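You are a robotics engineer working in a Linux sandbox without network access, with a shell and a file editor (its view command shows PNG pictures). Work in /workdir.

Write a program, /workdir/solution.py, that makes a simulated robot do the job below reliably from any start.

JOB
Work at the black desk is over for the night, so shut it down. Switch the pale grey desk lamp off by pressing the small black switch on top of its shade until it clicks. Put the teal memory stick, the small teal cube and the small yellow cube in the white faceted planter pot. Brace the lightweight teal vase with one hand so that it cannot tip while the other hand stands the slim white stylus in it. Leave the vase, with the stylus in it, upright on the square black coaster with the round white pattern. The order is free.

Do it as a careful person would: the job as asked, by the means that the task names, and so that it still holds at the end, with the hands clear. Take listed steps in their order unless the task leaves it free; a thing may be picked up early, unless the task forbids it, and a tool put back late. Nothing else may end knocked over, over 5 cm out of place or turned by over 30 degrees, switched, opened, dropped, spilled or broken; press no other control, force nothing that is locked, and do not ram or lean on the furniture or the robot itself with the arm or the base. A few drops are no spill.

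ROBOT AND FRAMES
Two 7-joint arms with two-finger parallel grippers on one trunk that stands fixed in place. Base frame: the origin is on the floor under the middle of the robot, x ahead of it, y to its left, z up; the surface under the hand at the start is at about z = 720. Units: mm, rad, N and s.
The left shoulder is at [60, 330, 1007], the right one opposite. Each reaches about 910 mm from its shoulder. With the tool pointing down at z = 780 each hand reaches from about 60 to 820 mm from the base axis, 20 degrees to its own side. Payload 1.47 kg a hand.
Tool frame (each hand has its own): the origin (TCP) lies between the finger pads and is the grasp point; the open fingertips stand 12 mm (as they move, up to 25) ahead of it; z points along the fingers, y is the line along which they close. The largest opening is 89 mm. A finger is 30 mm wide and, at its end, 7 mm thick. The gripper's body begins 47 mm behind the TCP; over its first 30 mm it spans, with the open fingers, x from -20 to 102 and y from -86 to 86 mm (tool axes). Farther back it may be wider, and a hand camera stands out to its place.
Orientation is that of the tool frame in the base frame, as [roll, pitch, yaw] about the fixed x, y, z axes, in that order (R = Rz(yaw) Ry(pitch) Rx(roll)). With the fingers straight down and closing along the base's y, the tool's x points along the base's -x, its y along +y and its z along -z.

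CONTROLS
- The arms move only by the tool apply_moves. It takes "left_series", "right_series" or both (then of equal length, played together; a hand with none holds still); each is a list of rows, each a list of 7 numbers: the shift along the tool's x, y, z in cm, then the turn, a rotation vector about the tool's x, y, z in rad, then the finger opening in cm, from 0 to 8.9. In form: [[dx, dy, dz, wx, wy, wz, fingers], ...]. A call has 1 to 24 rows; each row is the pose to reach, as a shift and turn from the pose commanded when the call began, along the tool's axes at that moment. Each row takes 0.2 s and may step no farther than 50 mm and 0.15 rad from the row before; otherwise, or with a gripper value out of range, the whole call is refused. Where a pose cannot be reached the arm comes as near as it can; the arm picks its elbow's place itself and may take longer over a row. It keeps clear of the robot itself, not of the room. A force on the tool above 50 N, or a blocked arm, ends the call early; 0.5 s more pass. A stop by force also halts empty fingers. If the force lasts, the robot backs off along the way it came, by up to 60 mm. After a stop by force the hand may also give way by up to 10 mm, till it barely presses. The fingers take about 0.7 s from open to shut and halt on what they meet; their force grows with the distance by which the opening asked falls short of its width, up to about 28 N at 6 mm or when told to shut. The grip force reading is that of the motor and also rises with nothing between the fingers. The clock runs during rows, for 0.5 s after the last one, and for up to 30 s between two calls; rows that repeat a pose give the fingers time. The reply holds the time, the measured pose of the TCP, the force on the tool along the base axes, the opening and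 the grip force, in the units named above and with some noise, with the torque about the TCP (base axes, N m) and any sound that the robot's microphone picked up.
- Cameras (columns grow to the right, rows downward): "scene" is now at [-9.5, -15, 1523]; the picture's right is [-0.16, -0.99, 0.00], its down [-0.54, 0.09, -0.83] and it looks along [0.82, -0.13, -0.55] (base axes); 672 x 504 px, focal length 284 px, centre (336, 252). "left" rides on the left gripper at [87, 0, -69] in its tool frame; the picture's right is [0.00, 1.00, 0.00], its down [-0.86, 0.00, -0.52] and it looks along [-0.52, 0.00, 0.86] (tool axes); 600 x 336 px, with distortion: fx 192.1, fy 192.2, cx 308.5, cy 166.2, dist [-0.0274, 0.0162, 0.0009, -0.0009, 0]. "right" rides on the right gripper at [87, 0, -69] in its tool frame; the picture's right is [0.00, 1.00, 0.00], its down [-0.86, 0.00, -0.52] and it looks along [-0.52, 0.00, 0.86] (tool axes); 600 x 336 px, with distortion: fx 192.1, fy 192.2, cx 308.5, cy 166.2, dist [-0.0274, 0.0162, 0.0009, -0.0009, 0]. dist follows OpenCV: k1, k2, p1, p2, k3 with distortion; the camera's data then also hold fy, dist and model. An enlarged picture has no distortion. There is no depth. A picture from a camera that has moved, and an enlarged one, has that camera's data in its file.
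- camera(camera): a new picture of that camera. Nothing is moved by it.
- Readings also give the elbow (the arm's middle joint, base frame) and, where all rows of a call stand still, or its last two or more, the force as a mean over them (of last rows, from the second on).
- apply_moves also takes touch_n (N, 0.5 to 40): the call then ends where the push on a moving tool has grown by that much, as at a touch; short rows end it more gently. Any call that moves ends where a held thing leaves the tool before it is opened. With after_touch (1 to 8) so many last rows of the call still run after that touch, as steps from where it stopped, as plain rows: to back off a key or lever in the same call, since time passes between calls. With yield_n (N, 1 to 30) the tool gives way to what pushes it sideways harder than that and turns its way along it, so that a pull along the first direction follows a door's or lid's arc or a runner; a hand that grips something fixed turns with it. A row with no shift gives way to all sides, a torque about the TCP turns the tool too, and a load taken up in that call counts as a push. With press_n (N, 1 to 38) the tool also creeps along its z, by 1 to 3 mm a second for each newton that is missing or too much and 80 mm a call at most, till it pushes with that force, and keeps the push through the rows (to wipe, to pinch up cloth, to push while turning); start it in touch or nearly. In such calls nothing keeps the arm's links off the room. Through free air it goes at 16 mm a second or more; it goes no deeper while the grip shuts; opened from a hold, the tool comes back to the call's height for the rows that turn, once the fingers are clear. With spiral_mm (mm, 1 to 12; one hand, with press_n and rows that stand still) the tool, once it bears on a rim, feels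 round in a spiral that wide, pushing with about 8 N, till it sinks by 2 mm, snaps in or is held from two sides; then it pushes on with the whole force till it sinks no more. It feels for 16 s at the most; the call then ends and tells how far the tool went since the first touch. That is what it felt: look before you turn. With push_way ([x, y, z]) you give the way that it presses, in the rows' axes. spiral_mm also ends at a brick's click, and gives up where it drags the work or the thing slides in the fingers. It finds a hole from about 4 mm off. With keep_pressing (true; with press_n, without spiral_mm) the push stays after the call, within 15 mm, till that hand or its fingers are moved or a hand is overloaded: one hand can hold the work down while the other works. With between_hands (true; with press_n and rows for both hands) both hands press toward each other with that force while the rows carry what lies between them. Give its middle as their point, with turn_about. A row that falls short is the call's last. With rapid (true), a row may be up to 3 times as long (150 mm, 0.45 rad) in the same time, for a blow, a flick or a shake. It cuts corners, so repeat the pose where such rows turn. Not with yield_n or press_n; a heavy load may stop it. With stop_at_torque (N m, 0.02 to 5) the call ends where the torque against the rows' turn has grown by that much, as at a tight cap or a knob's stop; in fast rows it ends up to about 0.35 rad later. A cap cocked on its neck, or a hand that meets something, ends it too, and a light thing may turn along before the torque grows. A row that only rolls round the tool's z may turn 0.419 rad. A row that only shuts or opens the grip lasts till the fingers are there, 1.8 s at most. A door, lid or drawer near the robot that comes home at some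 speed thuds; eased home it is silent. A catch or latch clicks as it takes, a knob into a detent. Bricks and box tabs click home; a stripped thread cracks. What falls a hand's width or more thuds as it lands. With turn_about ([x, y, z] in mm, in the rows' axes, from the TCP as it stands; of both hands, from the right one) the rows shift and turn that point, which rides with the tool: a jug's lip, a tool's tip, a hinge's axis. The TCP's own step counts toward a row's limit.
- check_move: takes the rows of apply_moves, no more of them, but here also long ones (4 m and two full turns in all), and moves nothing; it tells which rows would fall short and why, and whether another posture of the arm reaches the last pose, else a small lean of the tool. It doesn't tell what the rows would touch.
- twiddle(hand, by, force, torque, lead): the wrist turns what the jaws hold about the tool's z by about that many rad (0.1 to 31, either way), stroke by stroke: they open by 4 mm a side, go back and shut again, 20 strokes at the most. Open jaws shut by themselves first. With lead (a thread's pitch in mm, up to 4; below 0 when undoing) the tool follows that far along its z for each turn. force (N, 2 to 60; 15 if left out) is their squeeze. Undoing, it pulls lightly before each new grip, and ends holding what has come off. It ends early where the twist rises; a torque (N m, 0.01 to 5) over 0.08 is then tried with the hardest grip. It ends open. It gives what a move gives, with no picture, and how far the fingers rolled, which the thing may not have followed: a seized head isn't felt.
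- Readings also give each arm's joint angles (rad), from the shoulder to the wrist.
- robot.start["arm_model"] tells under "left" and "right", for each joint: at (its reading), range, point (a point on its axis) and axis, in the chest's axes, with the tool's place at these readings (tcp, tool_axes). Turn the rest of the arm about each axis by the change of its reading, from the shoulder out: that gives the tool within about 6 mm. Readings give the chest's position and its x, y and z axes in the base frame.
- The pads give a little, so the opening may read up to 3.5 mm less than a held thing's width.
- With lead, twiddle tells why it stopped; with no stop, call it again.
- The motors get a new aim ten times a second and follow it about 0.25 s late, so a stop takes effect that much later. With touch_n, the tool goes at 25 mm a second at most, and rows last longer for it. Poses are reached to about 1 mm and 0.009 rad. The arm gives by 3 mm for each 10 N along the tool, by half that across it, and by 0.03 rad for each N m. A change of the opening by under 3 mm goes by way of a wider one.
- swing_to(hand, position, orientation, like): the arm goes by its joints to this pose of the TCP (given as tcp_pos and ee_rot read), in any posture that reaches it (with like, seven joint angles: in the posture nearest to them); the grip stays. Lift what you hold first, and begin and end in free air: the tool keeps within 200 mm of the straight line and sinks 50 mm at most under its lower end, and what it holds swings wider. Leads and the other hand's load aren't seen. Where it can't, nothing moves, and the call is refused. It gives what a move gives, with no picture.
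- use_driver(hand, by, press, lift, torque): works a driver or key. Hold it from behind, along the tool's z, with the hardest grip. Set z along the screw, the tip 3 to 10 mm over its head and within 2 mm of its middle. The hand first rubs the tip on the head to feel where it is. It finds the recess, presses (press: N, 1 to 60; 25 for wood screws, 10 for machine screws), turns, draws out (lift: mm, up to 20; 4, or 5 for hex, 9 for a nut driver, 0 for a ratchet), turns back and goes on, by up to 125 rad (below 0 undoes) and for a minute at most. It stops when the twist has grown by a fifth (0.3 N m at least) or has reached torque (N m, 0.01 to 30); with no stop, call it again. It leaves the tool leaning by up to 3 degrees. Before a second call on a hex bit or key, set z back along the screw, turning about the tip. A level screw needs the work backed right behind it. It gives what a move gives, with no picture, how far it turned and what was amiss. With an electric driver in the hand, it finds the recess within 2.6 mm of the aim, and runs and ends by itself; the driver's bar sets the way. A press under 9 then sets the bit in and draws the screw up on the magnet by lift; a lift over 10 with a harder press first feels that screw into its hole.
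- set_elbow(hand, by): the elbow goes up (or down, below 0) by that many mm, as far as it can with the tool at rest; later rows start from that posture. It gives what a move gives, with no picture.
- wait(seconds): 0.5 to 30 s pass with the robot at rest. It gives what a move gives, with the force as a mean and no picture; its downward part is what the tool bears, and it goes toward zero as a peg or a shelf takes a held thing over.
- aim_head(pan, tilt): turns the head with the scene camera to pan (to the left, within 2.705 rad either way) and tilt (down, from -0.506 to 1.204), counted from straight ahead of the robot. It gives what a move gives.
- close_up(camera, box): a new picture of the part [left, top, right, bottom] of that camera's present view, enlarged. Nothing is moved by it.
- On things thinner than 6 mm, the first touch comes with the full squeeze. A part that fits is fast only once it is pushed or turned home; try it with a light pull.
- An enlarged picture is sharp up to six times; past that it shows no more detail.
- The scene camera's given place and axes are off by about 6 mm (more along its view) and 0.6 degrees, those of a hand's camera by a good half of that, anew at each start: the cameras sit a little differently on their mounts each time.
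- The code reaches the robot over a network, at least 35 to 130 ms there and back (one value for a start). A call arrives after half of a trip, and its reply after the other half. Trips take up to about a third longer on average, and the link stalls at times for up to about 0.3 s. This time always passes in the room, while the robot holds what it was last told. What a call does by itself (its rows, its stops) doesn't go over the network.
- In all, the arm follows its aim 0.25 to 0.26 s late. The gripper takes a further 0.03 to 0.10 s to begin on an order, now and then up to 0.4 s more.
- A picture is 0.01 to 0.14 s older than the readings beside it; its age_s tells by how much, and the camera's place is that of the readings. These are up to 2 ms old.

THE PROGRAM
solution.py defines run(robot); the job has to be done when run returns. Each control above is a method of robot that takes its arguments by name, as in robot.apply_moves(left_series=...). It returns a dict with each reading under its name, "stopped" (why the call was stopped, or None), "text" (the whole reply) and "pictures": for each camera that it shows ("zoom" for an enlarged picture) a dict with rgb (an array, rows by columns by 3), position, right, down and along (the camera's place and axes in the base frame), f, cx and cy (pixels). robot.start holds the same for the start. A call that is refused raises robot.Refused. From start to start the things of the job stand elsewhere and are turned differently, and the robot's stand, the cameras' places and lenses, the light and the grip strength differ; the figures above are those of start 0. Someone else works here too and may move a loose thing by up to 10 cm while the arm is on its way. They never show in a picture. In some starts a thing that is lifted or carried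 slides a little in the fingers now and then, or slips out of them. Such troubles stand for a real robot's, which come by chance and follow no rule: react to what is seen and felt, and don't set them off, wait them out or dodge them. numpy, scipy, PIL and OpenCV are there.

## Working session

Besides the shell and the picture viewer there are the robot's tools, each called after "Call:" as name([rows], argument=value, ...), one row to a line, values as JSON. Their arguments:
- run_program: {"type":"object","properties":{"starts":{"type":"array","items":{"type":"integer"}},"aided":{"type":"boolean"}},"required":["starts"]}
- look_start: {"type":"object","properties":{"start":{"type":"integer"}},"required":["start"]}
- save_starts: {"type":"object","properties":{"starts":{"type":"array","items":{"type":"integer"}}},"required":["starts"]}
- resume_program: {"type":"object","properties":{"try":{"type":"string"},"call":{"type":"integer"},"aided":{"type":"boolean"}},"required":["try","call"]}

Start 0 reads:
time: 0.0
left_tcp_pos: [327.0, 330.2, 1229.5]
left_ee_rot: [-3.14, 0.0, 3.142]
left_ft_force: [-0.5, 0.5, 0.9]
left_ft_torque: [0.01, -0.01, 0.02]
left_opening: 88.9
left_grip_force: 0.1
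left_joint angles: [1.52, -0.895, -0.571, 1.693, -0.541, 2.183, -2.335]
left_elbow: [78.3, 532.3, 1223.0]
right_tcp_pos: [327.0, -329.8, 1229.3]
right_ee_rot: [3.141, 0.0, 3.142]
right_ft_force: [-0.2, 0.6, -0.4]
right_ft_torque: [-0.02, -0.04, 0.02]
right_opening: 89.2
right_grip_force: 0.1
right_joint angles: [1.054, -0.702, -0.497, 1.73, -0.349, 2.025, -2.639]
right_elbow: [6.8, -476.4, 1261.9]
chest position: [-0.2, -0.0, 1007.0]
chest axes: [[1.0, 0.0, 0.0], [0.0, 1.0, 0.0], [0.0, 0.0, 1.0]]
head pan, tilt: [-0.161, 0.585]
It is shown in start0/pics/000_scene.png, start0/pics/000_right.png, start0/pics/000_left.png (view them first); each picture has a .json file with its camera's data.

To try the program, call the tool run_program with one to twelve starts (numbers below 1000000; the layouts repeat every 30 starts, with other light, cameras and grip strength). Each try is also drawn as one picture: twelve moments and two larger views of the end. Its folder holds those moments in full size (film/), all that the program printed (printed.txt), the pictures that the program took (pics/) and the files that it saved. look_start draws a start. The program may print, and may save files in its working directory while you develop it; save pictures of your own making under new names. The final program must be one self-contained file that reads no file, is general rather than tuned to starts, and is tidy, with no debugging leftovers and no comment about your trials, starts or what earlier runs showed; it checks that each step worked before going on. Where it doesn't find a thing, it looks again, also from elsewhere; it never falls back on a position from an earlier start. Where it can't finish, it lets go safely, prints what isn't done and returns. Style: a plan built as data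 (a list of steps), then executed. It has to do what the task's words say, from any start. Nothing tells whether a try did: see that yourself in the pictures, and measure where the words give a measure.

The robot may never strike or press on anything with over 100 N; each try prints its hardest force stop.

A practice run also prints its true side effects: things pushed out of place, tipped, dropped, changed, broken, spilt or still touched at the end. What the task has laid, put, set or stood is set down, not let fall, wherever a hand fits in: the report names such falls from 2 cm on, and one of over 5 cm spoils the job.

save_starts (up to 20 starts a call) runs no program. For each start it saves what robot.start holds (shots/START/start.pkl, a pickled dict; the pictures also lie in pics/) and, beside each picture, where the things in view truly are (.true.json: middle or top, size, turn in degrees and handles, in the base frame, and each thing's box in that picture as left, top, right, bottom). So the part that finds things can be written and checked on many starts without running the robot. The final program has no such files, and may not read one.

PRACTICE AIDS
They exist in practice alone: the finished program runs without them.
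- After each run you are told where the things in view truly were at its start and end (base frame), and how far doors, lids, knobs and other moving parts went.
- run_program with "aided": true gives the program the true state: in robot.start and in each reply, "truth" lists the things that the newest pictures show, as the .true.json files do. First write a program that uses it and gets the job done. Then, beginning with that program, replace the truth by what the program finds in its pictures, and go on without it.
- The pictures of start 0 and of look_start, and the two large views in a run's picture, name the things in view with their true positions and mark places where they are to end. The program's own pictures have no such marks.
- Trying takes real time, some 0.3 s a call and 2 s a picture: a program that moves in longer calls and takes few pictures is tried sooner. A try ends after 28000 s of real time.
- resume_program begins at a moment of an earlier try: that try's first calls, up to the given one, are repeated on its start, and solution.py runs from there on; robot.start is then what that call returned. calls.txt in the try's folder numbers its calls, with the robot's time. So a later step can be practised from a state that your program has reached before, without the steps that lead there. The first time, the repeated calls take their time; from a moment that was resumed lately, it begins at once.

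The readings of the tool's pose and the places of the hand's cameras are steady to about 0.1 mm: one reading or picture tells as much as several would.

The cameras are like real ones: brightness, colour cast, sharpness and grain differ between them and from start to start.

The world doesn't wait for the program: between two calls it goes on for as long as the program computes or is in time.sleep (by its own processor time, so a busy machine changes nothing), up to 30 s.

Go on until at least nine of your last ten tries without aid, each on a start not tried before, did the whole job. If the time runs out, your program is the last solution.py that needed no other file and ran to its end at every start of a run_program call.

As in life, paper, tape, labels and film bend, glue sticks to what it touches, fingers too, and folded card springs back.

```bash
cd /workdir; ls -laR . | head -50; cat start0/pics/*.json; nproc; free -g; python3 -V; pip list 2>/dev/null
```

```text
.:
total 16
drwxr-xr-x  4 agent agent 4096 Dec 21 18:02 .
drwxr-xr-x 22 root  root  4096 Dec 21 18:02 ..
drwxr-xr-x  2 agent agent 4096 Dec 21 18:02 pics
drwxr-xr-x  3 agent agent 4096 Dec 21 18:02 start0

./pics:
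total 8
drwxr-xr-x 2 agent agent 4096 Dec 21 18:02 .
drwxr-xr-x 4 agent agent 4096 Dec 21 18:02 ..

./start0:
total 12
drwxr-xr-x 3 agent agent 4096 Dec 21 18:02 .
drwxr-xr-x 4 agent agent 4096 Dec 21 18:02 ..
drwxr-xr-x 2 agent agent 4096 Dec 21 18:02 pics

./start0/pics:
total 1148
drwxr-xr-x 2 agent agent   4096 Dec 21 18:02 .
drwxr-xr-x 3 agent agent   4096 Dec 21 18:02 ..
-rw-r--r-- 1 agent agent    274 Jan  1  1970 000_left.json
-rw-r--r-- 1 agent agent 279984 Jan  1  1970 000_left.png
-rw-r--r-- 1 agent agent    270 Jan  1  1970 000_right.json
-rw-r--r-- 1 agent agent 324807 Jan  1  1970 000_right.png
-rw-r--r-- 1 agent agent    196 Jan  1  1970 000_scene.json
-rw-r--r-- 1 agent agent 540851 Jan  1  1970 000_scene.png
{"position": [240.2, 330.2, 1298.5], "right": [-0.0003, 1.0, -0.0018], "down": [0.8554, 0.0012, 0.5179], "along": [0.5179, -0.0013, -0.8554], "f": 192.1, "cx": 308.5, "cy": 166.2, "fy": 192.2, "dist": [-0.0274, 0.0162, 0.0009, -0.0009, 0], "model": "radial", "age_s": 0.024}{"position": [239.8, -329.6, 1298.5], "right": [0.0007, 1.0, -0.001], "down": [0.8558, 0.0, 0.5173], "along": [0.5173, -0.0012, -0.8558], "f": 192.1, "cx": 308.5, "cy": 166.2, "fy": 192.2, "dist": [-0.0274, 0.0162, 0.0009, -0.0009, 0], "model": "radial", "age_s": 0.022}{"position": [-9.5, -15.0, 1523.0], "right": [-0.1598, -0.9871, 0.0], "down": [-0.5446, 0.0882, -0.8341], "along": [0.8233, -0.1333, -0.5517], "f": 283.8, "cx": 336.0, "cy": 252.0, "age_s": 0.016}2
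               total        used        free      shared  buff/cache   available
Mem:               3           0           3           0           0           3
Swap:              0           0           0
Python 3.13.15
```

View /workdir/start0/pics/000_scene.png

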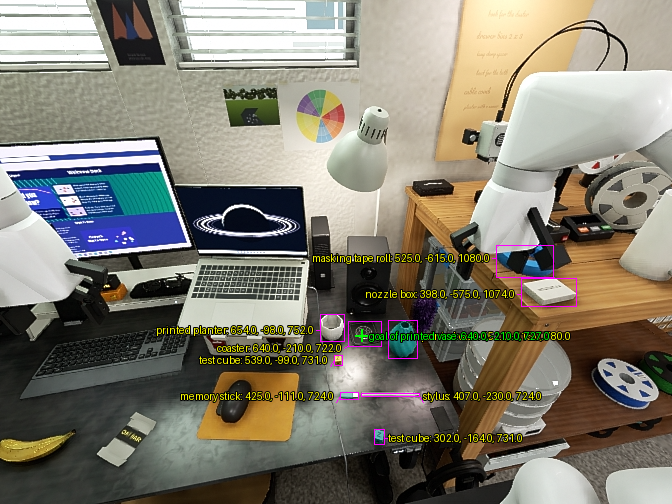

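View /workdir/start0/pics/000_right.png

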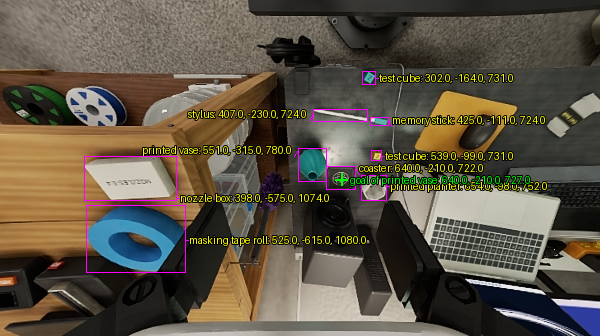

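View /workdir/start0/pics/000_left.png

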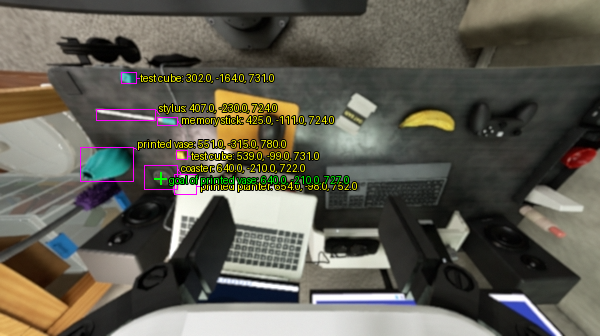

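Call:
save_starts(starts=[0,1,2,3,4,5,6,7,8,9,10,11,12,13,14,15,16,17,18,19])

```text
shots/0: start.pkl, pics/000_scene.true.json, pics/000_right.true.json, pics/000_left.true.json
shots/1: start.pkl, pics/000_scene.true.json, pics/000_right.true.json, pics/000_left.true.json
shots/2: start.pkl, pics/000_scene.true.json, pics/000_right.true.json, pics/000_left.true.json
shots/3: start.pkl, pics/000_scene.true.json, pics/000_right.true.json, pics/000_left.true.json
shots/4: start.pkl, pics/000_scene.true.json, pics/000_right.true.json, pics/000_left.true.json
shots/5: start.pkl, pics/000_scene.true.json, pics/000_right.true.json, pics/000_left.true.json
shots/6: start.pkl, pics/000_scene.true.json, pics/000_right.true.json, pics/000_left.true.json
shots/7: start.pkl, pics/000_scene.true.json, pics/000_right.true.json, pics/000_left.true.json
shots/8: start.pkl, pics/000_scene.true.json, pics/000_right.true.json, pics/000_left.true.json
shots/9: start.pkl, pics/000_scene.true.json, pics/000_right.true.json, pics/000_left.true.json
shots/10: start.pkl, pics/000_scene.true.json, pics/000_right.true.json, pics/000_left.true.json
shots/11: start.pkl, pics/000_scene.true.json, pics/000_right.true.json, pics/000_left.true.json
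shots/12: start.pkl, pics/000_scene.true.json, pics/000_right.true.json, pics/000_left.true.json
shots/13: start.pkl, pics/000_scene.true.json, pics/000_right.true.json, pics/000_left.true.json
shots/14: start.pkl, pics/000_scene.true.json, pics/000_right.true.json, pics/000_left.true.json
shots/15: start.pkl, pics/000_scene.true.json, pics/000_right.true.json, pics/000_left.true.json
shots/16: start.pkl, pics/000_scene.true.json, pics/000_right.true.json, pics/000_left.true.json
shots/17: start.pkl, pics/000_scene.true.json, pics/000_right.true.json, pics/000_left.true.json
shots/18: start.pkl, pics/000_scene.true.json, pics/000_right.true.json, pics/000_left.true.json
shots/19: start.pkl, pics/000_scene.true.json, pics/000_right.true.json, pics/000_left.true.json
```

```bash
cd /workdir; ls -R shots | head -30; python3 -c "
import numpy, scipy, cv2, PIL; print(numpy.__version__, scipy.__version__, cv2.__version__, PIL.__version__)"; python3 -c "import torch" ; python3 -c "import sklearn"; python3 -c "import matplotlib"; which gcc g++ cc
```

```text
shots:
0
1
10
11
12
13
14
15
16
17
18
19
2
3
4
5
6
7
8
9

shots/0:
pics
start.pkl

shots/0/pics:
000_left.json
000_left.png
000_left.true.json
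2.3.5 1.16.1 4.12.0 12.3.0Traceback (most recent call last):
  File "<string>", line 1, in <module>
    import torch
ModuleNotFoundError: No module named 'torch'
Traceback (most recent call last):
  File "<string>", line 1, in <module>
    import sklearn
ModuleNotFoundError: No module named 'sklearn'
Traceback (most recent call last):
  File "<string>", line 1, in <module>
    import matplotlib
ModuleNotFoundError: No module named 'matplotlib'
which: no gcc in (/usr/local/sbin:/usr/local/bin:/usr/sbin:/usr/bin:/sbin:/bin)
which: no g++ in (/usr/local/sbin:/usr/local/bin:/usr/sbin:/usr/bin:/sbin:/bin)
which: no cc in (/usr/local/sbin:/usr/local/bin:/usr/sbin:/usr/bin:/sbin:/bin)
```

```bash
cd /workdir; ls shots/0/pics; cat shots/0/pics/000_scene.true.json; echo; cat shots/0/pics/000_right.true.json; echo; python3 -c "
import pickle
d=pickle.load(open('shots/0/start.pkl','rb'))
for k,v in d.items():
    if k=='pictures':
        for c,p in v.items(): print(c,{kk:(vv if kk!='rgb' else vv.shape) for kk,vv in p.items()})
    else: print(k,repr(v))
"
```

```text
000_left.json
000_left.png
000_left.true.json
000_right.json
000_right.png
000_right.true.json
000_scene.json
000_scene.png
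000_scene.true.json
{"time_s": 0.0, "things": [{"name": "memory stick", "centre": [425.0, -111.0, 724.0], "size": [53.0, 18.0, 8.0], "yaw": -102.0, "tilt": 0, "foot_top_z": [720.0, 728.0], "box": [340, 392, 358, 399]}, {"name": "printed planter", "centre": [654.0, -98.0, 752.0], "size": [86.0, 84.0, 65.0], "yaw": 104.0, "tilt": 0, "foot_top_z": [720.0, 785.0], "box": [320, 314, 344, 341]}, {"name": "test cube", "centre": [302.0, -164.0, 731.0], "size": [22.0, 22.0, 22.0], "yaw": -117.0, "tilt": 0, "foot_top_z": [720.0, 742.0], "box": [374, 429, 384, 444]}, {"name": "test cube", "centre": [539.0, -99.0, 731.0], "size": [22.0, 22.0, 22.0], "yaw": -95.0, "tilt": 0, "foot_top_z": [720.0, 742.0], "box": [334, 355, 342, 365]}, {"name": "printed vase", "centre": [551.0, -315.0, 780.0], "size": [84.0, 82.0, 120.0], "yaw": -164.0, "tilt": 0, "foot_top_z": [720.0, 840.0], "box": [388, 320, 417, 358]}, {"name": "stylus", "centre": [407.0, -230.0, 724.0], "size": [166.0, 9.0, 9.0], "yaw": 81.0, "tilt": 0, "foot_top_z": [720.0, 729.0], "box": [361, 393, 419, 396]}, {"name": "coaster", "centre": [640.0, -210.0, 722.0], "size": [100.0, 100.0, 4.0], "yaw": -90.0, "tilt": 0, "foot_top_z": [720.0, 724.0], "box": [348, 321, 381, 346]}, {"name": "nozzle box", "centre": [398.0, -575.0, 1074.0], "size": [90.0, 60.0, 18.0], "yaw": -86.0, "tilt": 0, "foot_top_z": [1065.0, 1083.0], "box": [521, 278, 576, 306]}, {"name": "masking tape roll", "centre": [525.0, -615.0, 1080.0], "size": [136.0, 134.0, 30.0], "yaw": -90.0, "tilt": 0, "foot_top_z": [1065.0, 1095.0], "box": [496, 245, 553, 277]}]}
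{"time_s": 0.0, "things": [{"name": "memory stick", "centre": [425.0, -111.0, 724.0], "size": [53.0, 18.0, 8.0], "yaw": -102.0, "tilt": 0, "foot_top_z": [720.0, 728.0], "box": [370, 117, 388, 125]}, {"name": "printed planter", "centre": [654.0, -98.0, 752.0], "size": [86.0, 84.0, 65.0], "yaw": 104.0, "tilt": 0, "foot_top_z": [720.0, 785.0], "box": [361, 175, 386, 200]}, {"name": "test cube", "centre": [302.0, -164.0, 731.0], "size": [22.0, 22.0, 22.0], "yaw": -117.0, "tilt": 0, "foot_top_z": [720.0, 742.0], "box": [362, 71, 375, 84]}, {"name": "test cube", "centre": [539.0, -99.0, 731.0], "size": [22.0, 22.0, 22.0], "yaw": -95.0, "tilt": 0, "foot_top_z": [720.0, 742.0], "box": [371, 150, 381, 160]}, {"name": "printed vase", "centre": [551.0, -315.0, 780.0], "size": [84.0, 82.0, 120.0], "yaw": -164.0, "tilt": 0, "foot_top_z": [720.0, 840.0], "box": [298, 148, 326, 181]}, {"name": "stylus", "centre": [407.0, -230.0, 724.0], "size": [166.0, 9.0, 9.0], "yaw": 81.0, "tilt": 0, "foot_top_z": [720.0, 729.0], "box": [313, 109, 367, 121]}, {"name": "coaster", "centre": [640.0, -210.0, 722.0], "size": [100.0, 100.0, 4.0], "yaw": -90.0, "tilt": 0, "foot_top_z": [720.0, 724.0], "box": [326, 166, 355, 189]}, {"name": "nozzle box", "centre": [398.0, -575.0, 1074.0], "size": [90.0, 60.0, 18.0], "yaw": -86.0, "tilt": 0, "foot_top_z": [1065.0, 1083.0], "box": [84, 156, 176, 200]}, {"name": "masking tape roll", "centre": [525.0, -615.0, 1080.0], "size": [136.0, 134.0, 30.0], "yaw": -90.0, "tilt": 0, "foot_top_z": [1065.0, 1095.0], "box": [86, 205, 185, 272]}]}
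stopped None
text 'time: 0.0\nleft_tcp_pos: [327.0, 330.2, 1229.5]\nleft_ee_rot: [-3.14, 0.0, 3.142]\nleft_ft_force: [-0.5, 0.5, 0.9]\nleft_ft_torque: [0.01, -0.01, 0.02]\nleft_opening: 88.9\nleft_grip_force: 0.1\nleft_joint angles: [1.52, -0.895, -0.571, 1.693, -0.541, 2.183, -2.335]\nleft_elbow: [78.3, 532.3, 1223.0]\nright_tcp_pos: [327.0, -329.8, 1229.3]\nright_ee_rot: [3.141, 0.0, 3.142]\nright_ft_force: [-0.2, 0.6, -0.4]\nright_ft_torque: [-0.02, -0.04, 0.02]\nright_opening: 89.2\nright_grip_force: 0.1\nright_joint angles: [1.054, -0.702, -0.497, 1.73, -0.349, 2.025, -2.639]\nright_elbow: [6.8, -476.4, 1261.9]\nchest position: [-0.2, -0.0, 1007.0]\nchest axes: [[1.0, 0.0, 0.0], [0.0, 1.0, 0.0], [0.0, 0.0, 1.0]]\nhead pan, tilt: [-0.161, 0.585]'
time 0.0
left_tcp_pos [327.0, 330.2, 1229.5]
left_ee_rot [-3.14, 0.0, 3.142]
left_ft_force [-0.5, 0.5, 0.9]
left_ft_torque [0.01, -0.01, 0.02]
left_opening 88.9
left_grip_force 0.1
left_joint angles [1.52, -0.895, -0.571, 1.693, -0.541, 2.183, -2.335]
left_elbow [78.3, 532.3, 1223.0]
right_tcp_pos [327.0, -329.8, 1229.3]
right_ee_rot [3.141, 0.0, 3.142]
right_ft_force [-0.2, 0.6, -0.4]
right_ft_torque [-0.02, -0.04, 0.02]
right_opening 89.2
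right_grip_force 0.1
right_joint angles [1.054, -0.702, -0.497, 1.73, -0.349, 2.025, -2.639]
right_elbow [6.8, -476.4, 1261.9]
chest position [-0.2, -0.0, 1007.0]
chest axes [[1.0, 0.0, 0.0], [0.0, 1.0, 0.0], [0.0, 0.0, 1.0]]
head pan, tilt [-0.161, 0.585]
scene {'position': array([  -9.5,  -15. , 1523. ]), 'right': array([-0.1598, -0.9871,  0.    ]), 'down': array([-0.5446,  0.0882, -0.8341]), 'along': array([ 0.8233, -0.1333, -0.5517]), 'f': 283.8, 'cx': 336.0, 'cy': 252.0, 'age_s': 0.016, 'rgb': (504, 672, 3)}
right {'position': array([ 239.8, -329.6, 1298.5]), 'right': array([ 7.e-04,  1.e+00, -1.e-03]), 'down': array([0.8558, 0.    , 0.5173]), 'along': array([ 0.5173, -0.0012, -0.8558]), 'f': 192.1, 'cx': 308.5, 'cy': 166.2, 'fy': 192.2, 'dist': array([-0.0274,  0.0162,  0.0009, -0.0009,  0.    ]), 'model': 'radial', 'age_s': 0.022, 'rgb': (336, 600, 3)}
left {'position': array([ 240.2,  330.2, 1298.5]), 'right': array([-3.0e-04,  1.0e+00, -1.8e-03]), 'down': array([0.8554, 0.0012, 0.5179]), 'along': array([ 0.5179, -0.0013, -0.8554]), 'f': 192.1, 'cx': 308.5, 'cy': 166.2, 'fy': 192.2, 'dist': array([-0.0274,  0.0162,  0.0009, -0.0009,  0.    ]), 'model': 'radial', 'age_s': 0.024, 'rgb': (336, 600, 3)}
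arm_model {'left': {'at': [1.51966, -0.895, -0.57002, 1.69314, -0.54053, 2.18306, -2.33508], 'range': [[-3.05433, 3.05433], [-2.02458, 2.05949], [-3.05433, 3.05433], [-0.05236, 3.15905], [-3.05433, 3.05433], [-1.65806, 3.10669], [-3.05433, 3.05433]], 'point': [[60.0, 330.0, 0.0], [60.0, 330.0, 0.0], [48.3, 558.3, 183.3], [78.0, 532.1, 217.8], [274.3, 385.4, 469.2], [274.3, 385.4, 469.2], [327.0, 330.4, 372.3]], 'axis': [[0.0, 0.0, -1.0], [0.9987, 0.0511, 0.0], [0.0399, -0.7792, -0.6255], [0.8236, 0.3801, -0.421], [-0.5664, 0.5898, -0.5756], [0.7213, 0.6926, -0.0002], [-0.0006, 0.001, 1.0]], 'slides': [False, False, False, False, False, False, False], 'tcp': [327.1, 330.3, 222.5], 'tool_axes': [[-1.0, -0.0008, -0.0006], [-0.0008, 1.0, -0.001], [0.0006, -0.001, -1.0]]}, 'right': {'at': [1.05366, -0.70127, -0.49724, 1.73049, -0.34994, 2.02476, -2.63929], 'range': [[-3.05433, 3.05433], [-2.02458, 2.05949], [-3.05433, 3.05433], [-0.05236, 3.15905], [-3.05433, 3.05433], [-1.65806, 3.10669], [-3.05433, 3.05433]], 'point': [[60.0, -330.0, 0.0], [60.0, -330.0, 0.0], [-33.4, -494.3, 223.9], [5.8, -476.0, 253.6], [260.4, -366.4, 469.2], [260.4, -366.4, 469.2], [327.0, -329.9, 372.2]], 'axis': [[0.0, 0.0, 1.0], [-0.8693, 0.4944, 0.0], [-0.3189, -0.5608, 0.7641], [-0.5839, 0.7513, 0.3077], [0.7878, 0.4327, 0.4383], [-0.4813, 0.8766, -0.0005], [0.0, -0.0005, -1.0]], 'slides': [False, False, False, False, False, False, False], 'tcp': [327.0, -330.0, 222.4], 'tool_axes': [[-1.0, 0.0003, 0.0], [0.0003, 1.0, -0.0005], [0.0, -0.0005, -1.0]]}}
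```

View /workdir/shots/0/pics/000_scene.png

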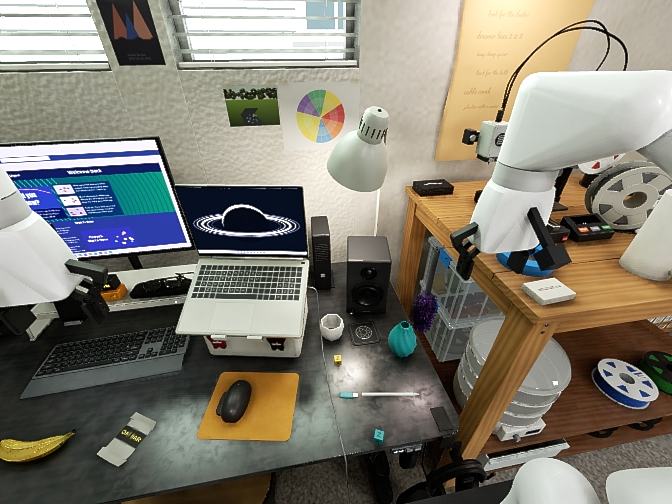

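```bash
cd /workdir; cat > tab.py <<'E'
import json,pickle,sys,glob,os
for s in sorted(int(x) for x in os.listdir('shots')):
    T={}
    for c in ('scene','right','left'):
        for t in json.load(open(f'shots/{s}/pics/000_{c}.true.json'))['things']:
            T[(t['name'],tuple(t['centre']))]=t
    d=pickle.load(open(f'shots/{s}/start.pkl','rb'))
    print(s,'head',d['head pan, tilt'],'R',d['right_tcp_pos'],'L',d['left_tcp_pos'],'cam',d['pictures']['scene']['position'], d['pictures']['scene']['f'],d['pictures']['right']['f'])
    print('   ',' | '.join(f"{k[0].split()[-1]} {[int(v) for v in k[1]]} y{int(t['yaw'])}" for k,t in sorted(T.items())))
E
python3 tab.py
python3 -c "
from PIL import Image
for k in range(2):
    W=Image.new('RGB',(672*3,504*3))
    for i in range(9):
        W.paste(Image.open(f'shots/{k*9+i+1}/pics/000_scene.png'),(672*(i%3),504*(i//3)))
    W.save(f'pics/m{k}.png')
"
```

```text
0 head [-0.161, 0.585] R [327.0, -329.8, 1229.3] L [327.0, 330.2, 1229.5] cam [  -9.5  -15.  1523. ] 283.8 192.1
    coaster [640, -210, 722] y-90 | roll [525, -615, 1080] y-90 | stick [425, -111, 724] y-102 | box [398, -575, 1074] y-86 | planter [654, -98, 752] y104 | vase [551, -315, 780] y-164 | stylus [407, -230, 724] y81 | cube [302, -164, 731] y-117 | cube [539, -99, 731] y-95
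1 head [-0.019, 0.67] R [327.2, -330.0, 1229.4] L [327.2, 330.3, 1229.6] cam [ -11.4   -1.7 1515. ] 239.5 192.1Traceback (most recent call last):
  File "/workdir/tab.py", line 9, in <module>
    print('   ',' | '.join(f"{k[0].split()[-1]} {[int(v) for v in k[1]]} y{int(t['yaw'])}" for k,t in sorted(T.items())))
                ~~~~~~~~~~^^^^^^^^^^^^^^^^^^^^^^^^^^^^^^^^^^^^^^^^^^^^^^^^^^^^^^^^^^^^^^^^^^^^^^^^^^^^^^^^^^^^^^^^^^^^^^
  File "/workdir/tab.py", line 9, in <genexpr>
    print('   ',' | '.join(f"{k[0].split()[-1]} {[int(v) for v in k[1]]} y{int(t['yaw'])}" for k,t in sorted(T.items())))
                                                                               ~^^^^^^^
KeyError: 'yaw'
```

View /workdir/pics/m0.png

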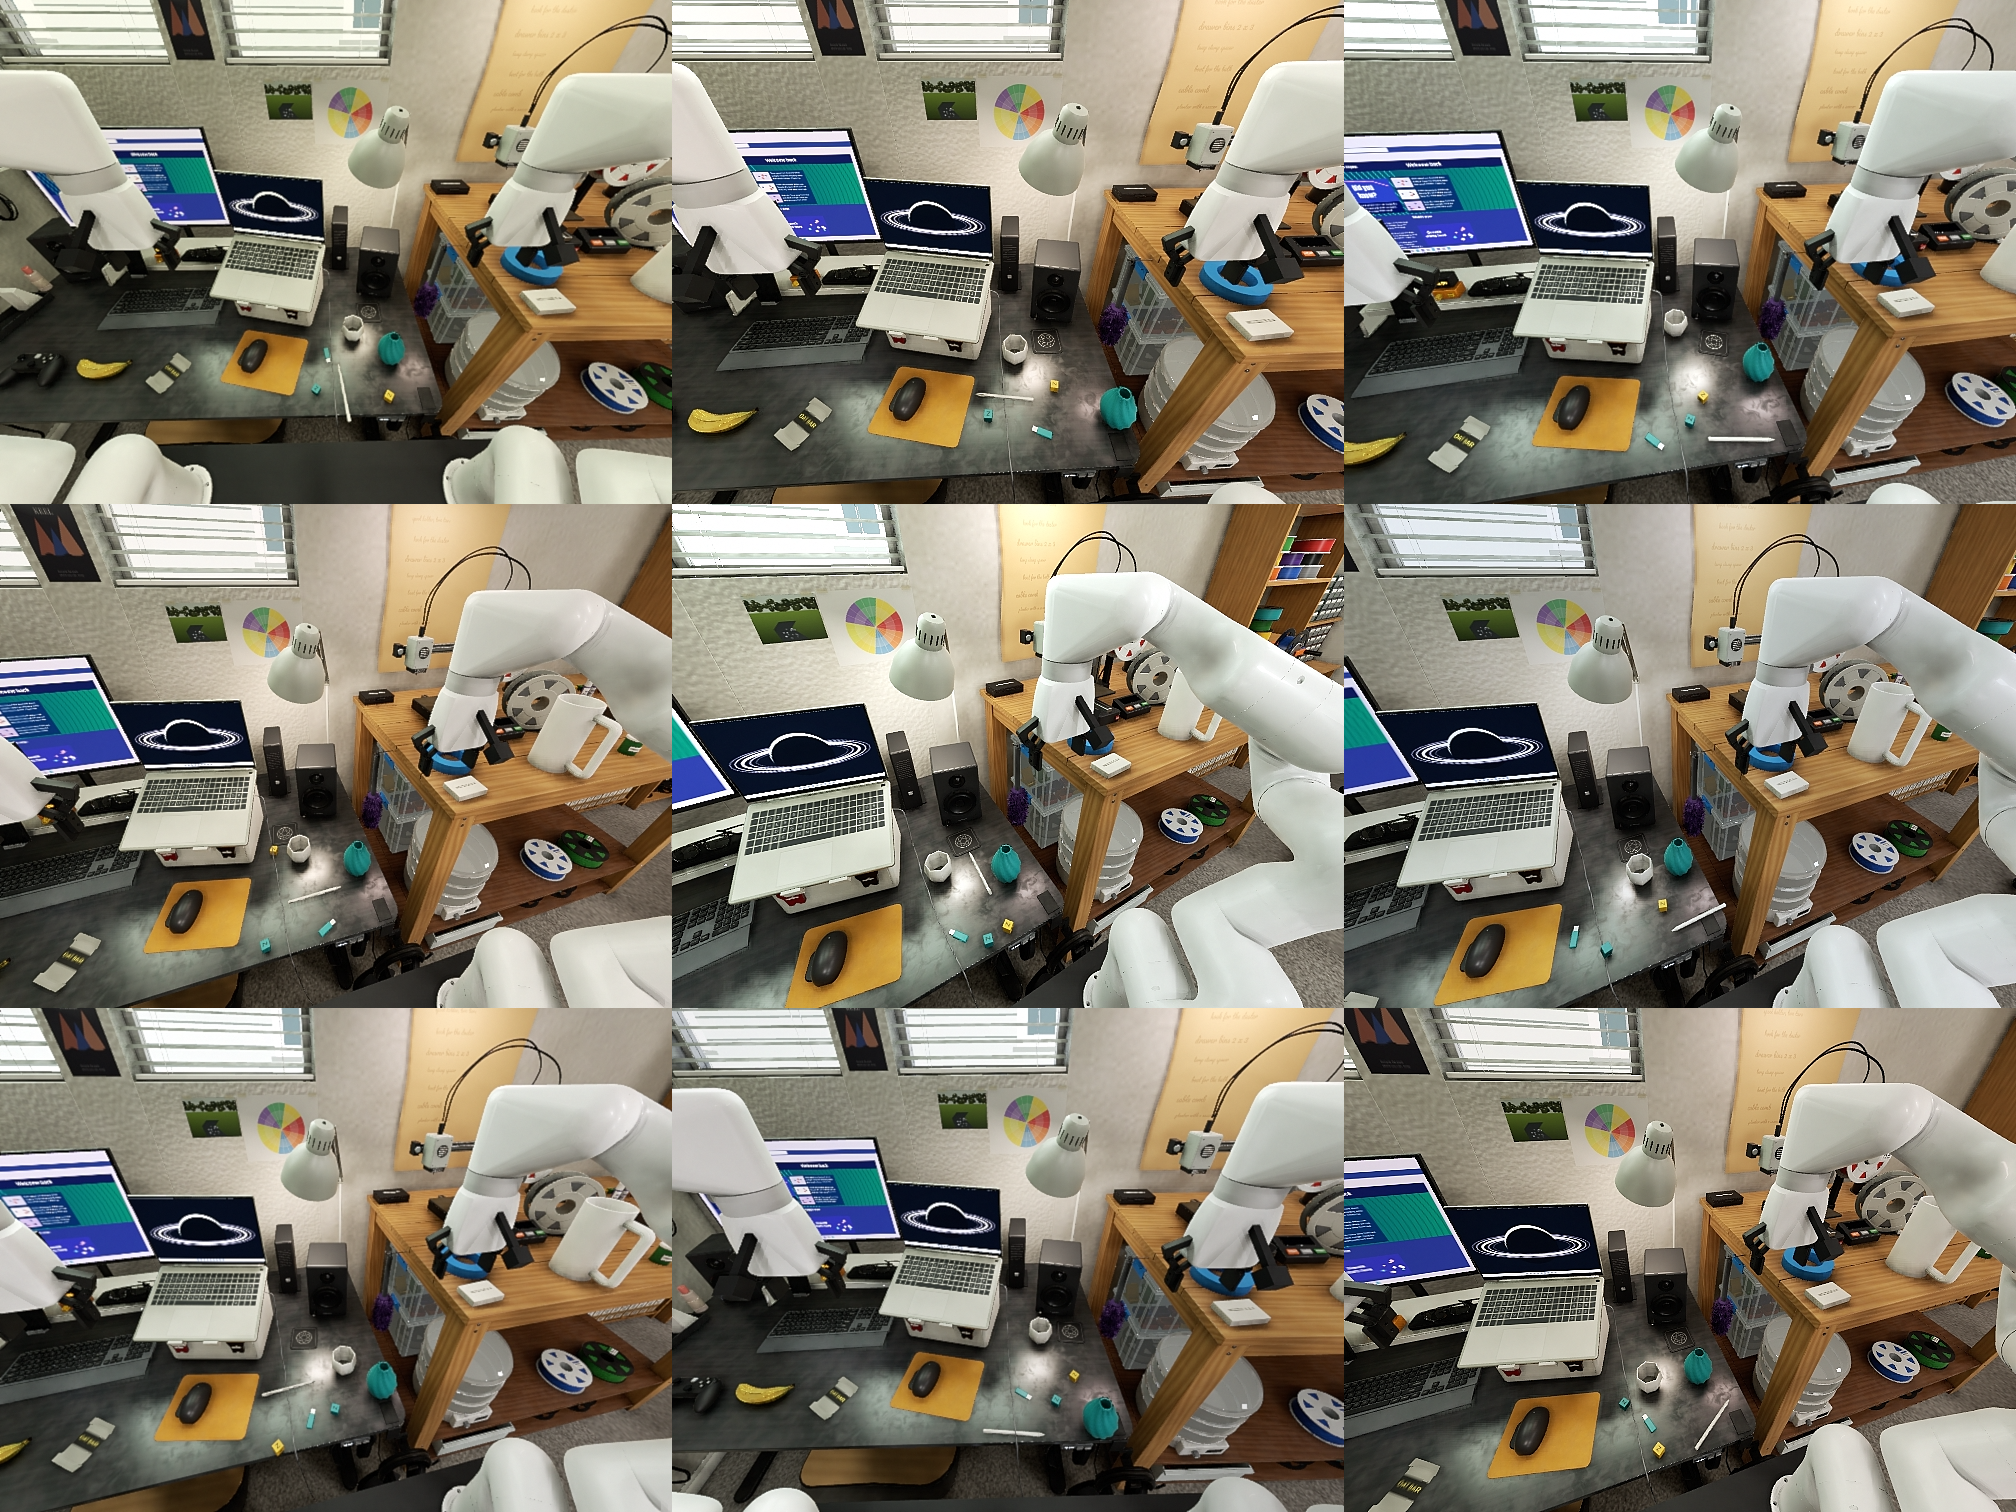

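```bash
cd /workdir; cat > tab.py <<'E'
import json,pickle,sys,glob,os
for s in sorted(int(x) for x in os.listdir('shots')):
    T={}
    for c in ('scene','right','left'):
        for t in json.load(open(f'shots/{s}/pics/000_{c}.true.json'))['things']:
            T[(t['name'],tuple(t.get('centre',t.get('top',[]))))]=t
    d=pickle.load(open(f'shots/{s}/start.pkl','rb'))
    print(s,'head',d['head pan, tilt'],'R',d['right_tcp_pos'],'cam',d['pictures']['scene']['position'], d['pictures']['scene']['f'],d['pictures']['right']['f'])
    print('   ',' | '.join(f"{k[0].split()[-1]} {[int(v) for v in k[1]]} y{int(t.get('yaw',999))}" for k,t in sorted(T.items())))
E
python3 tab.py; python3 - <<'E'
import json,glob
seen={}
for f in glob.glob('/workdir/shots/*/pics/*.true.json'):
    for t in json.load(open(f))['things']:
        seen.setdefault((t['name'],tuple(t.keys())),t)
for k,v in seen.items(): print(v)
E
```

```text
0 head [-0.161, 0.585] R [327.0, -329.8, 1229.3] cam [  -9.5  -15.  1523. ] 283.8 192.1
    coaster [640, -210, 722] y-90 | roll [525, -615, 1080] y-90 | stick [425, -111, 724] y-102 | box [398, -575, 1074] y-86 | planter [654, -98, 752] y104 | vase [551, -315, 780] y-164 | stylus [407, -230, 724] y81 | cube [302, -164, 731] y-117 | cube [539, -99, 731] y-95
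1 head [-0.019, 0.67] R [327.2, -330.0, 1229.4] cam [ -11.4   -1.7 1515. ] 239.5 192.1
    coaster [590, -160, 722] y-90 | head [709, -545, 1331] y999 | laptop [603, 206, 949] y-102 | lid [708, 184, 1131] y999 | roll [475, -565, 1080] y-90 | stick [410, 7, 724] y-169 | box [348, -525, 1074] y-86 | planter [493, -87, 752] y86 | vase [405, -209, 780] y83 | stylus [296, -44, 724] y-171 | cube [273, -181, 731] y144 | cube [296, 39, 731] y56
2 head [-0.04, 0.611] R [327.0, -329.9, 1229.3] cam [  -9.2   -3.7 1520.5] 275.3 192.1
    coaster [590, -160, 722] y-90 | head [709, -545, 1331] y999 | laptop [603, 206, 949] y-102 | lid [708, 184, 1131] y999 | roll [475, -565, 1080] y-90 | stick [309, -105, 724] y67 | box [348, -525, 1074] y-86 | planter [536, -49, 752] y-96 | vase [340, -306, 780] y-172 | stylus [404, -10, 724] y-98 | cube [353, 34, 731] y85 | cube [426, -157, 731] y168
3 head [-0.134, 0.59] R [327.0, -330.1, 1229.4] cam [  -9.3  -12.6 1522.5] 290.4 192.1
    coaster [624, -224, 722] y162 | roll [525, -615, 1080] y-90 | stick [346, -4, 724] y-132 | box [398, -575, 1074] y-86 | planter [696, -102, 752] y93 | vase [497, -325, 780] y-170 | stylus [321, -220, 724] y81 | cube [379, -99, 731] y-30 | cube [438, -146, 731] y-144
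4 head [-0.258, 0.588] R [327.0, -329.9, 1229.5] cam [ -11.5  -23.9 1522.5] 257.6 192.1
    coaster [672, 3, 722] y175 | laptop [653, 256, 949] y-102 | roll [525, -515, 1080] y-90 | stick [314, -79, 724] y-63 | box [398, -475, 1074] y-86 | planter [563, -40, 752] y-78 | vase [467, -217, 780] y-17 | stylus [412, -65, 724] y92 | cube [311, 88, 731] y-170 | cube [599, 47, 731] y-21
5 head [-0.489, 0.6] R [327.0, -329.9, 1229.6] cam [ -19.7  -43.8 1521.5] 282.9 192.1
    coaster [640, -210, 722] y-90 | roll [525, -615, 1080] y-90 | stick [358, -89, 724] y39 | box [398, -575, 1074] y-86 | planter [557, -100, 752] y-37 | vase [457, -283, 780] y31 | stylus [502, -211, 724] y-180 | cube [307, -151, 731] y168 | cube [313, -211, 731] y-51
6 head [-0.365, 0.597] R [327.1, -329.9, 1229.3] cam [ -14.8  -33.4 1521.9] 281.3 192.1
    coaster [640, -110, 722] y-90 | laptop [653, 256, 949] y-102 | roll [525, -515, 1080] y-90 | stick [413, 98, 724] y-15 | box [398, -475, 1074] y-86 | planter [521, -106, 752] y-93 | vase [510, -228, 780] y136 | stylus [338, -223, 729] y-86 | cube [348, 25, 733] y105 | cube [404, -140, 731] y-13
7 head [-0.208, 0.613] R [327.2, -329.9, 1229.6] cam [ -11.2  -19.2 1520.3] 261.5 192.1
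    coaster [634, -33, 722] y170 | laptop [653, 256, 949] y-102 | roll [525, -515, 1080] y-90 | stick [348, -22, 724] y-22 | box [398, -475, 1074] y-86 | planter [489, -149, 752] y-162 | vase [392, -244, 780] y-124 | stylus [450, 32, 724] y94 | cube [293, 71, 731] y-56 | cube [355, -93, 731] y-28
8 head [-0.014, 0.621] R [327.1, -329.9, 1229.5] cam [-9.6000e+00 -1.3000e+00  1.5196e+03] 269.3 192.1
    coaster [640, -237, 722] y174 | laptop [653, 206, 949] y-102 | roll [525, -565, 1080] y-90 | stick [408, -46, 724] y-123 | box [398, -525, 1074] y-86 | planter [619, -120, 752] y96 | vase [316, -245, 780] y87 | stylus [302, -14, 724] y85 | cube [380, -141, 731] y-35 | cube [456, -210, 731] y135
9 head [-0.286, 0.606] R [327.0, -330.1, 1229.3] cam [ -12.7  -26.3 1521.1] 259.9 192.1
    coaster [594, -214, 722] y-177 | head [709, -545, 1331] y999 | laptop [603, 206, 949] y-102 | lid [708, 184, 1131] y999 | roll [475, -565, 1080] y-90 | stick [339, -50, 724] y22 | box [348, -525, 1074] y-86 | planter [453, -74, 752] y-114 | vase [437, -230, 780] y-162 | stylus [288, -224, 724] y123 | cube [265, -61, 731] y37 | cube [407, 9, 731] y-49
10 head [-0.33, 0.595] R [327.0, -329.9, 1229.2] cam [ -13.7  -30.3 1522. ] 257.9 192.1
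    coaster [640, -160, 722] y-90 | laptop [653, 206, 949] y-102 | roll [525, -565, 1080] y-90 | stick [312, 47, 724] y-84 | box [398, -525, 1074] y-86 | planter [475, -61, 752] y86 | vase [567, -289, 780] y-18 | stylus [394, -105, 724] y98 | cube [308, -133, 731] y4 | cube [350, 11, 731] y-109
11 head [-0.072, 0.602] R [327.0, -330.0, 1229.3] cam [  -9.1   -6.6 1521.3] 277.2 192.1
    coaster [640, -210, 722] y-90 | roll [525, -615, 1080] y-90 | stick [411, -137, 724] y-10 | box [398, -575, 1074] y-86 | planter [576, -93, 752] y-22 | vase [536, -319, 780] y-94 | stylus [326, -259, 724] y-131 | cube [331, -29, 731] y11 | cube [404, -33, 731] y76
12 head [-0.438, 0.572] R [327.1, -330.0, 1229.4] cam [ -16.7  -39.8 1524.1] 264.1 192.1
    coaster [640, -110, 722] y-90 | laptop [653, 256, 949] y-102 | roll [525, -515, 1080] y-90 | stick [434, -10, 724] y-24 | box [398, -475, 1074] y-86 | planter [559, -8, 752] y-92 | vase [496, -170, 780] y117 | stylus [379, -259, 724] y31 | cube [355, -55, 731] y178 | cube [436, 75, 731] y-122
13 head [-0.143, 0.627] R [327.0, -330.0, 1229.5] cam [ -10.7  -13.2 1519. ] 265.1 192.1
    coaster [523, -51, 722] y23 | button [528, -680, 1089] y999 | head [709, -495, 1331] y999 | laptop [603, 256, 949] y-102 | lid [708, 234, 1131] y999 | roll [475, -515, 1080] y-90 | stick [409, 57, 724] y135 | box [348, -475, 1074] y-86 | planter [675, 0, 752] y5 | vase [532, -245, 780] y-53 | stylus [362, -211, 724] y111 | cube [249, -50, 731] y27 | cube [340, -15, 731] y133
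14 head [-0.866, 0.628] R [327.0, -329.8, 1229.6] cam [ -42.3  -70.2 1518.9] 256.3 192.1
    coaster [640, -410, 722] y-90 | stick [405, -336, 724] y-171 | planter [578, -301, 752] y-167 | vase [471, -443, 780] y-14 | stylus [344, -490, 724] y-67 | cube [314, -96, 731] y65 | cube [432, -247, 731] y-88
15 head [-0.445, 0.602] R [327.0, -330.0, 1229.3] cam [ -17.9  -40.  1521.3] 264.6 192.1
    coaster [611, -243, 722] y86 | laptop [653, 206, 949] y-102 | roll [525, -565, 1080] y-90 | stick [366, 49, 724] y150 | box [398, -525, 1074] y-86 | planter [528, -75, 752] y-17 | vase [471, -288, 780] y21 | stylus [348, -192, 724] y-122 | cube [292, -48, 731] y-7 | cube [323, 2, 731] y-29
16 head [0.0, 0.56] R [327.0, -330.2, 1229.3] cam [  -7.5    0.  1525.2] 288.9 192.1
    coaster [640, -160, 722] y-90 | laptop [653, 206, 949] y-102 | roll [525, -565, 1080] y-90 | stick [393, -138, 724] y78 | box [398, -525, 1074] y-86 | planter [561, -48, 752] y-129 | vase [621, -274, 780] y68 | stylus [416, -295, 724] y155 | cube [461, -108, 731] y113 | cube [463, 55, 731] y120
17 head [-0.183, 0.606] R [327.0, -330.0, 1229.4] cam [ -10.5  -17.  1521. ] 280.0 192.1
    coaster [698, 8, 722] y-90 | laptop [653, 256, 949] y-102 | roll [525, -515, 1080] y-90 | stick [439, -76, 724] y-170 | box [398, -475, 1074] y-86 | planter [437, -9, 752] y-102 | vase [482, -176, 780] y-109 | stylus [339, -89, 724] y109 | cube [342, 91, 731] y-26 | cube [622, -17, 731] y-99
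18 head [-0.483, 0.653] R [326.9, -330.0, 1229.5] cam [ -21.1  -42.5 1516.6] 249.6 192.1
    coaster [553, -136, 722] y162 | head [709, -545, 1331] y999 | laptop [603, 206, 949] y-102 | lid [708, 184, 1131] y999 | roll [475, -565, 1080] y-90 | stick [282, -5, 724] y76 | box [348, -525, 1074] y-86 | planter [331, -95, 752] y90 | vase [510, -278, 780] y-78 | stylus [367, -271, 724] y-110 | cube [378, -35, 731] y-99 | cube [403, -78, 731] y5
19 head [0.103, 0.599] R [326.9, -329.9, 1229.6] cam [  -9.2    9.5 1521.7] 284.0 192.1
    coaster [643, -65, 722] y-93 | laptop [653, 256, 949] y-102 | roll [525, -515, 1080] y-90 | stick [390, 66, 724] y43 | box [398, -475, 1074] y-86 | planter [465, -21, 752] y79 | vase [516, -174, 780] y-16 | stylus [374, -63, 724] y-75 | cube [335, 86, 731] y-75 | cube [542, -24, 731] y104
{'name': 'memory stick', 'centre': [346.0, -4.0, 724.0], 'size': [53.0, 18.0, 8.0], 'yaw': -132.0, 'tilt': 0, 'foot_top_z': [720.0, 728.0], 'box': [301, 432, 320, 451]}
{'name': 'printed planter', 'centre': [696.0, -102.0, 752.0], 'size': [86.0, 84.0, 65.0], 'yaw': 93.0, 'tilt': 0, 'foot_top_z': [720.0, 785.0], 'box': [320, 309, 344, 337]}
{'name': 'test cube', 'centre': [379.0, -99.0, 731.0], 'size': [22.0, 22.0, 22.0], 'yaw': -30.0, 'tilt': 0, 'foot_top_z': [720.0, 742.0], 'box': [341, 414, 351, 428]}
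{'name': 'printed vase', 'centre': [497.0, -325.0, 780.0], 'size': [84.0, 82.0, 120.0], 'yaw': -170.0, 'tilt': 0, 'foot_top_z': [720.0, 840.0], 'box': [399, 342, 430, 382]}
{'name': 'stylus', 'centre': [321.0, -220.0, 724.0], 'size': [166.0, 9.0, 9.0], 'yaw': 81.0, 'tilt': 0, 'foot_top_z': [720.0, 729.0], 'box': [364, 437, 430, 442]}
{'name': 'coaster', 'centre': [624.0, -224.0, 722.0], 'size': [100.0, 100.0, 4.0], 'yaw': 162.0, 'tilt': 0, 'foot_top_z': [720.0, 724.0], 'box': [354, 329, 385, 357]}
{'name': 'nozzle box', 'centre': [398.0, -575.0, 1074.0], 'size': [90.0, 60.0, 18.0], 'yaw': -86.0, 'tilt': 0, 'foot_top_z': [1065.0, 1083.0], 'box': [532, 289, 591, 318]}
{'name': 'masking tape roll', 'centre': [525.0, -615.0, 1080.0], 'size': [136.0, 134.0, 30.0], 'yaw': -90.0, 'tilt': 0, 'foot_top_z': [1065.0, 1095.0], 'box': [506, 255, 562, 287]}
{'name': 'printed planter', 'centre': [696.0, -102.0, 752.0], 'size': [86.0, 84.0, 65.0], 'yaw': 93.0, 'tilt': 0, 'foot_top_z': [720.0, 785.0]}
{'name': 'nozzle box', 'centre': [398.0, -575.0, 1074.0], 'size': [90.0, 60.0, 18.0], 'yaw': -86.0, 'tilt': 0, 'foot_top_z': [1065.0, 1083.0]}
{'name': 'masking tape roll', 'centre': [525.0, -615.0, 1080.0], 'size': [136.0, 134.0, 30.0], 'yaw': -90.0, 'tilt': 0, 'foot_top_z': [1065.0, 1095.0]}
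{'name': 'laptop', 'centre': [653.0, 206.0, 949.0], 'size': [356.0, 246.0, 12.0], 'yaw': -102.0, 'tilt': 25, 'foot_top_z': [892.0, 1006.0], 'box': [207, 240, 330, 322]}
{'name': 'laptop lid', 'centre': [708.0, 184.0, 1131.0], 'handles': [[704.0, 185.0, 1250.0]], 'moves': 'turns', 'axis': [0.21, 0.98, 0.0], 'pivot': [709.0, 183.0, 1008.0], 'now': 113.0, 'shut_open': [0.0, 130.0], 'box': [99, 195, 260, 273]}
{'name': 'filament printer print head', 'centre': [709.0, -545.0, 1331.0], 'moves': 'slides', 'axis': [0.0, -1.0, 0.0], 'now': 0.2, 'shut_open': [0.0, 200.0], 'box': [414, 117, 441, 169]}
{'name': 'filament printer print head', 'centre': [709.0, -545.0, 1331.0], 'moves': 'slides', 'axis': [0.0, -1.0, 0.0], 'now': 0.2, 'shut_open': [0.0, 200.0]}
{'name': 'filament printer power button', 'centre': [528.0, -680.0, 1089.0], 'handles': [[526.0, -680.0, 1089.0]], 'moves': 'slides', 'axis': [1.0, 0.0, 0.0], 'now': -0.0, 'shut_open': [0.0, 2.0]}
{'name': 'filament printer power button', 'centre': [528.0, -680.0, 1089.0], 'handles': [[526.0, -680.0, 1089.0]], 'moves': 'slides', 'axis': [1.0, 0.0, 0.0], 'now': -0.0, 'shut_open': [0.0, 2.0], 'box': [89, 244, 107, 253]}
```

Call:
save_starts(starts=[20,21,22,23,24,25,26,27,28,29])

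```text
shots/20: start.pkl, pics/000_scene.true.json, pics/000_right.true.json, pics/000_left.true.json
shots/21: start.pkl, pics/000_scene.true.json, pics/000_right.true.json, pics/000_left.true.json
shots/22: start.pkl, pics/000_scene.true.json, pics/000_right.true.json, pics/000_left.true.json
shots/23: start.pkl, pics/000_scene.true.json, pics/000_right.true.json, pics/000_left.true.json
shots/24: start.pkl, pics/000_scene.true.json, pics/000_right.true.json, pics/000_left.true.json
shots/25: start.pkl, pics/000_scene.true.json, pics/000_right.true.json, pics/000_left.true.json
shots/26: start.pkl, pics/000_scene.true.json, pics/000_right.true.json, pics/000_left.true.json
shots/27: start.pkl, pics/000_scene.true.json, pics/000_right.true.json, pics/000_left.true.json
shots/28: start.pkl, pics/000_scene.true.json, pics/000_right.true.json, pics/000_left.true.json
shots/29: start.pkl, pics/000_scene.true.json, pics/000_right.true.json, pics/000_left.true.json
```

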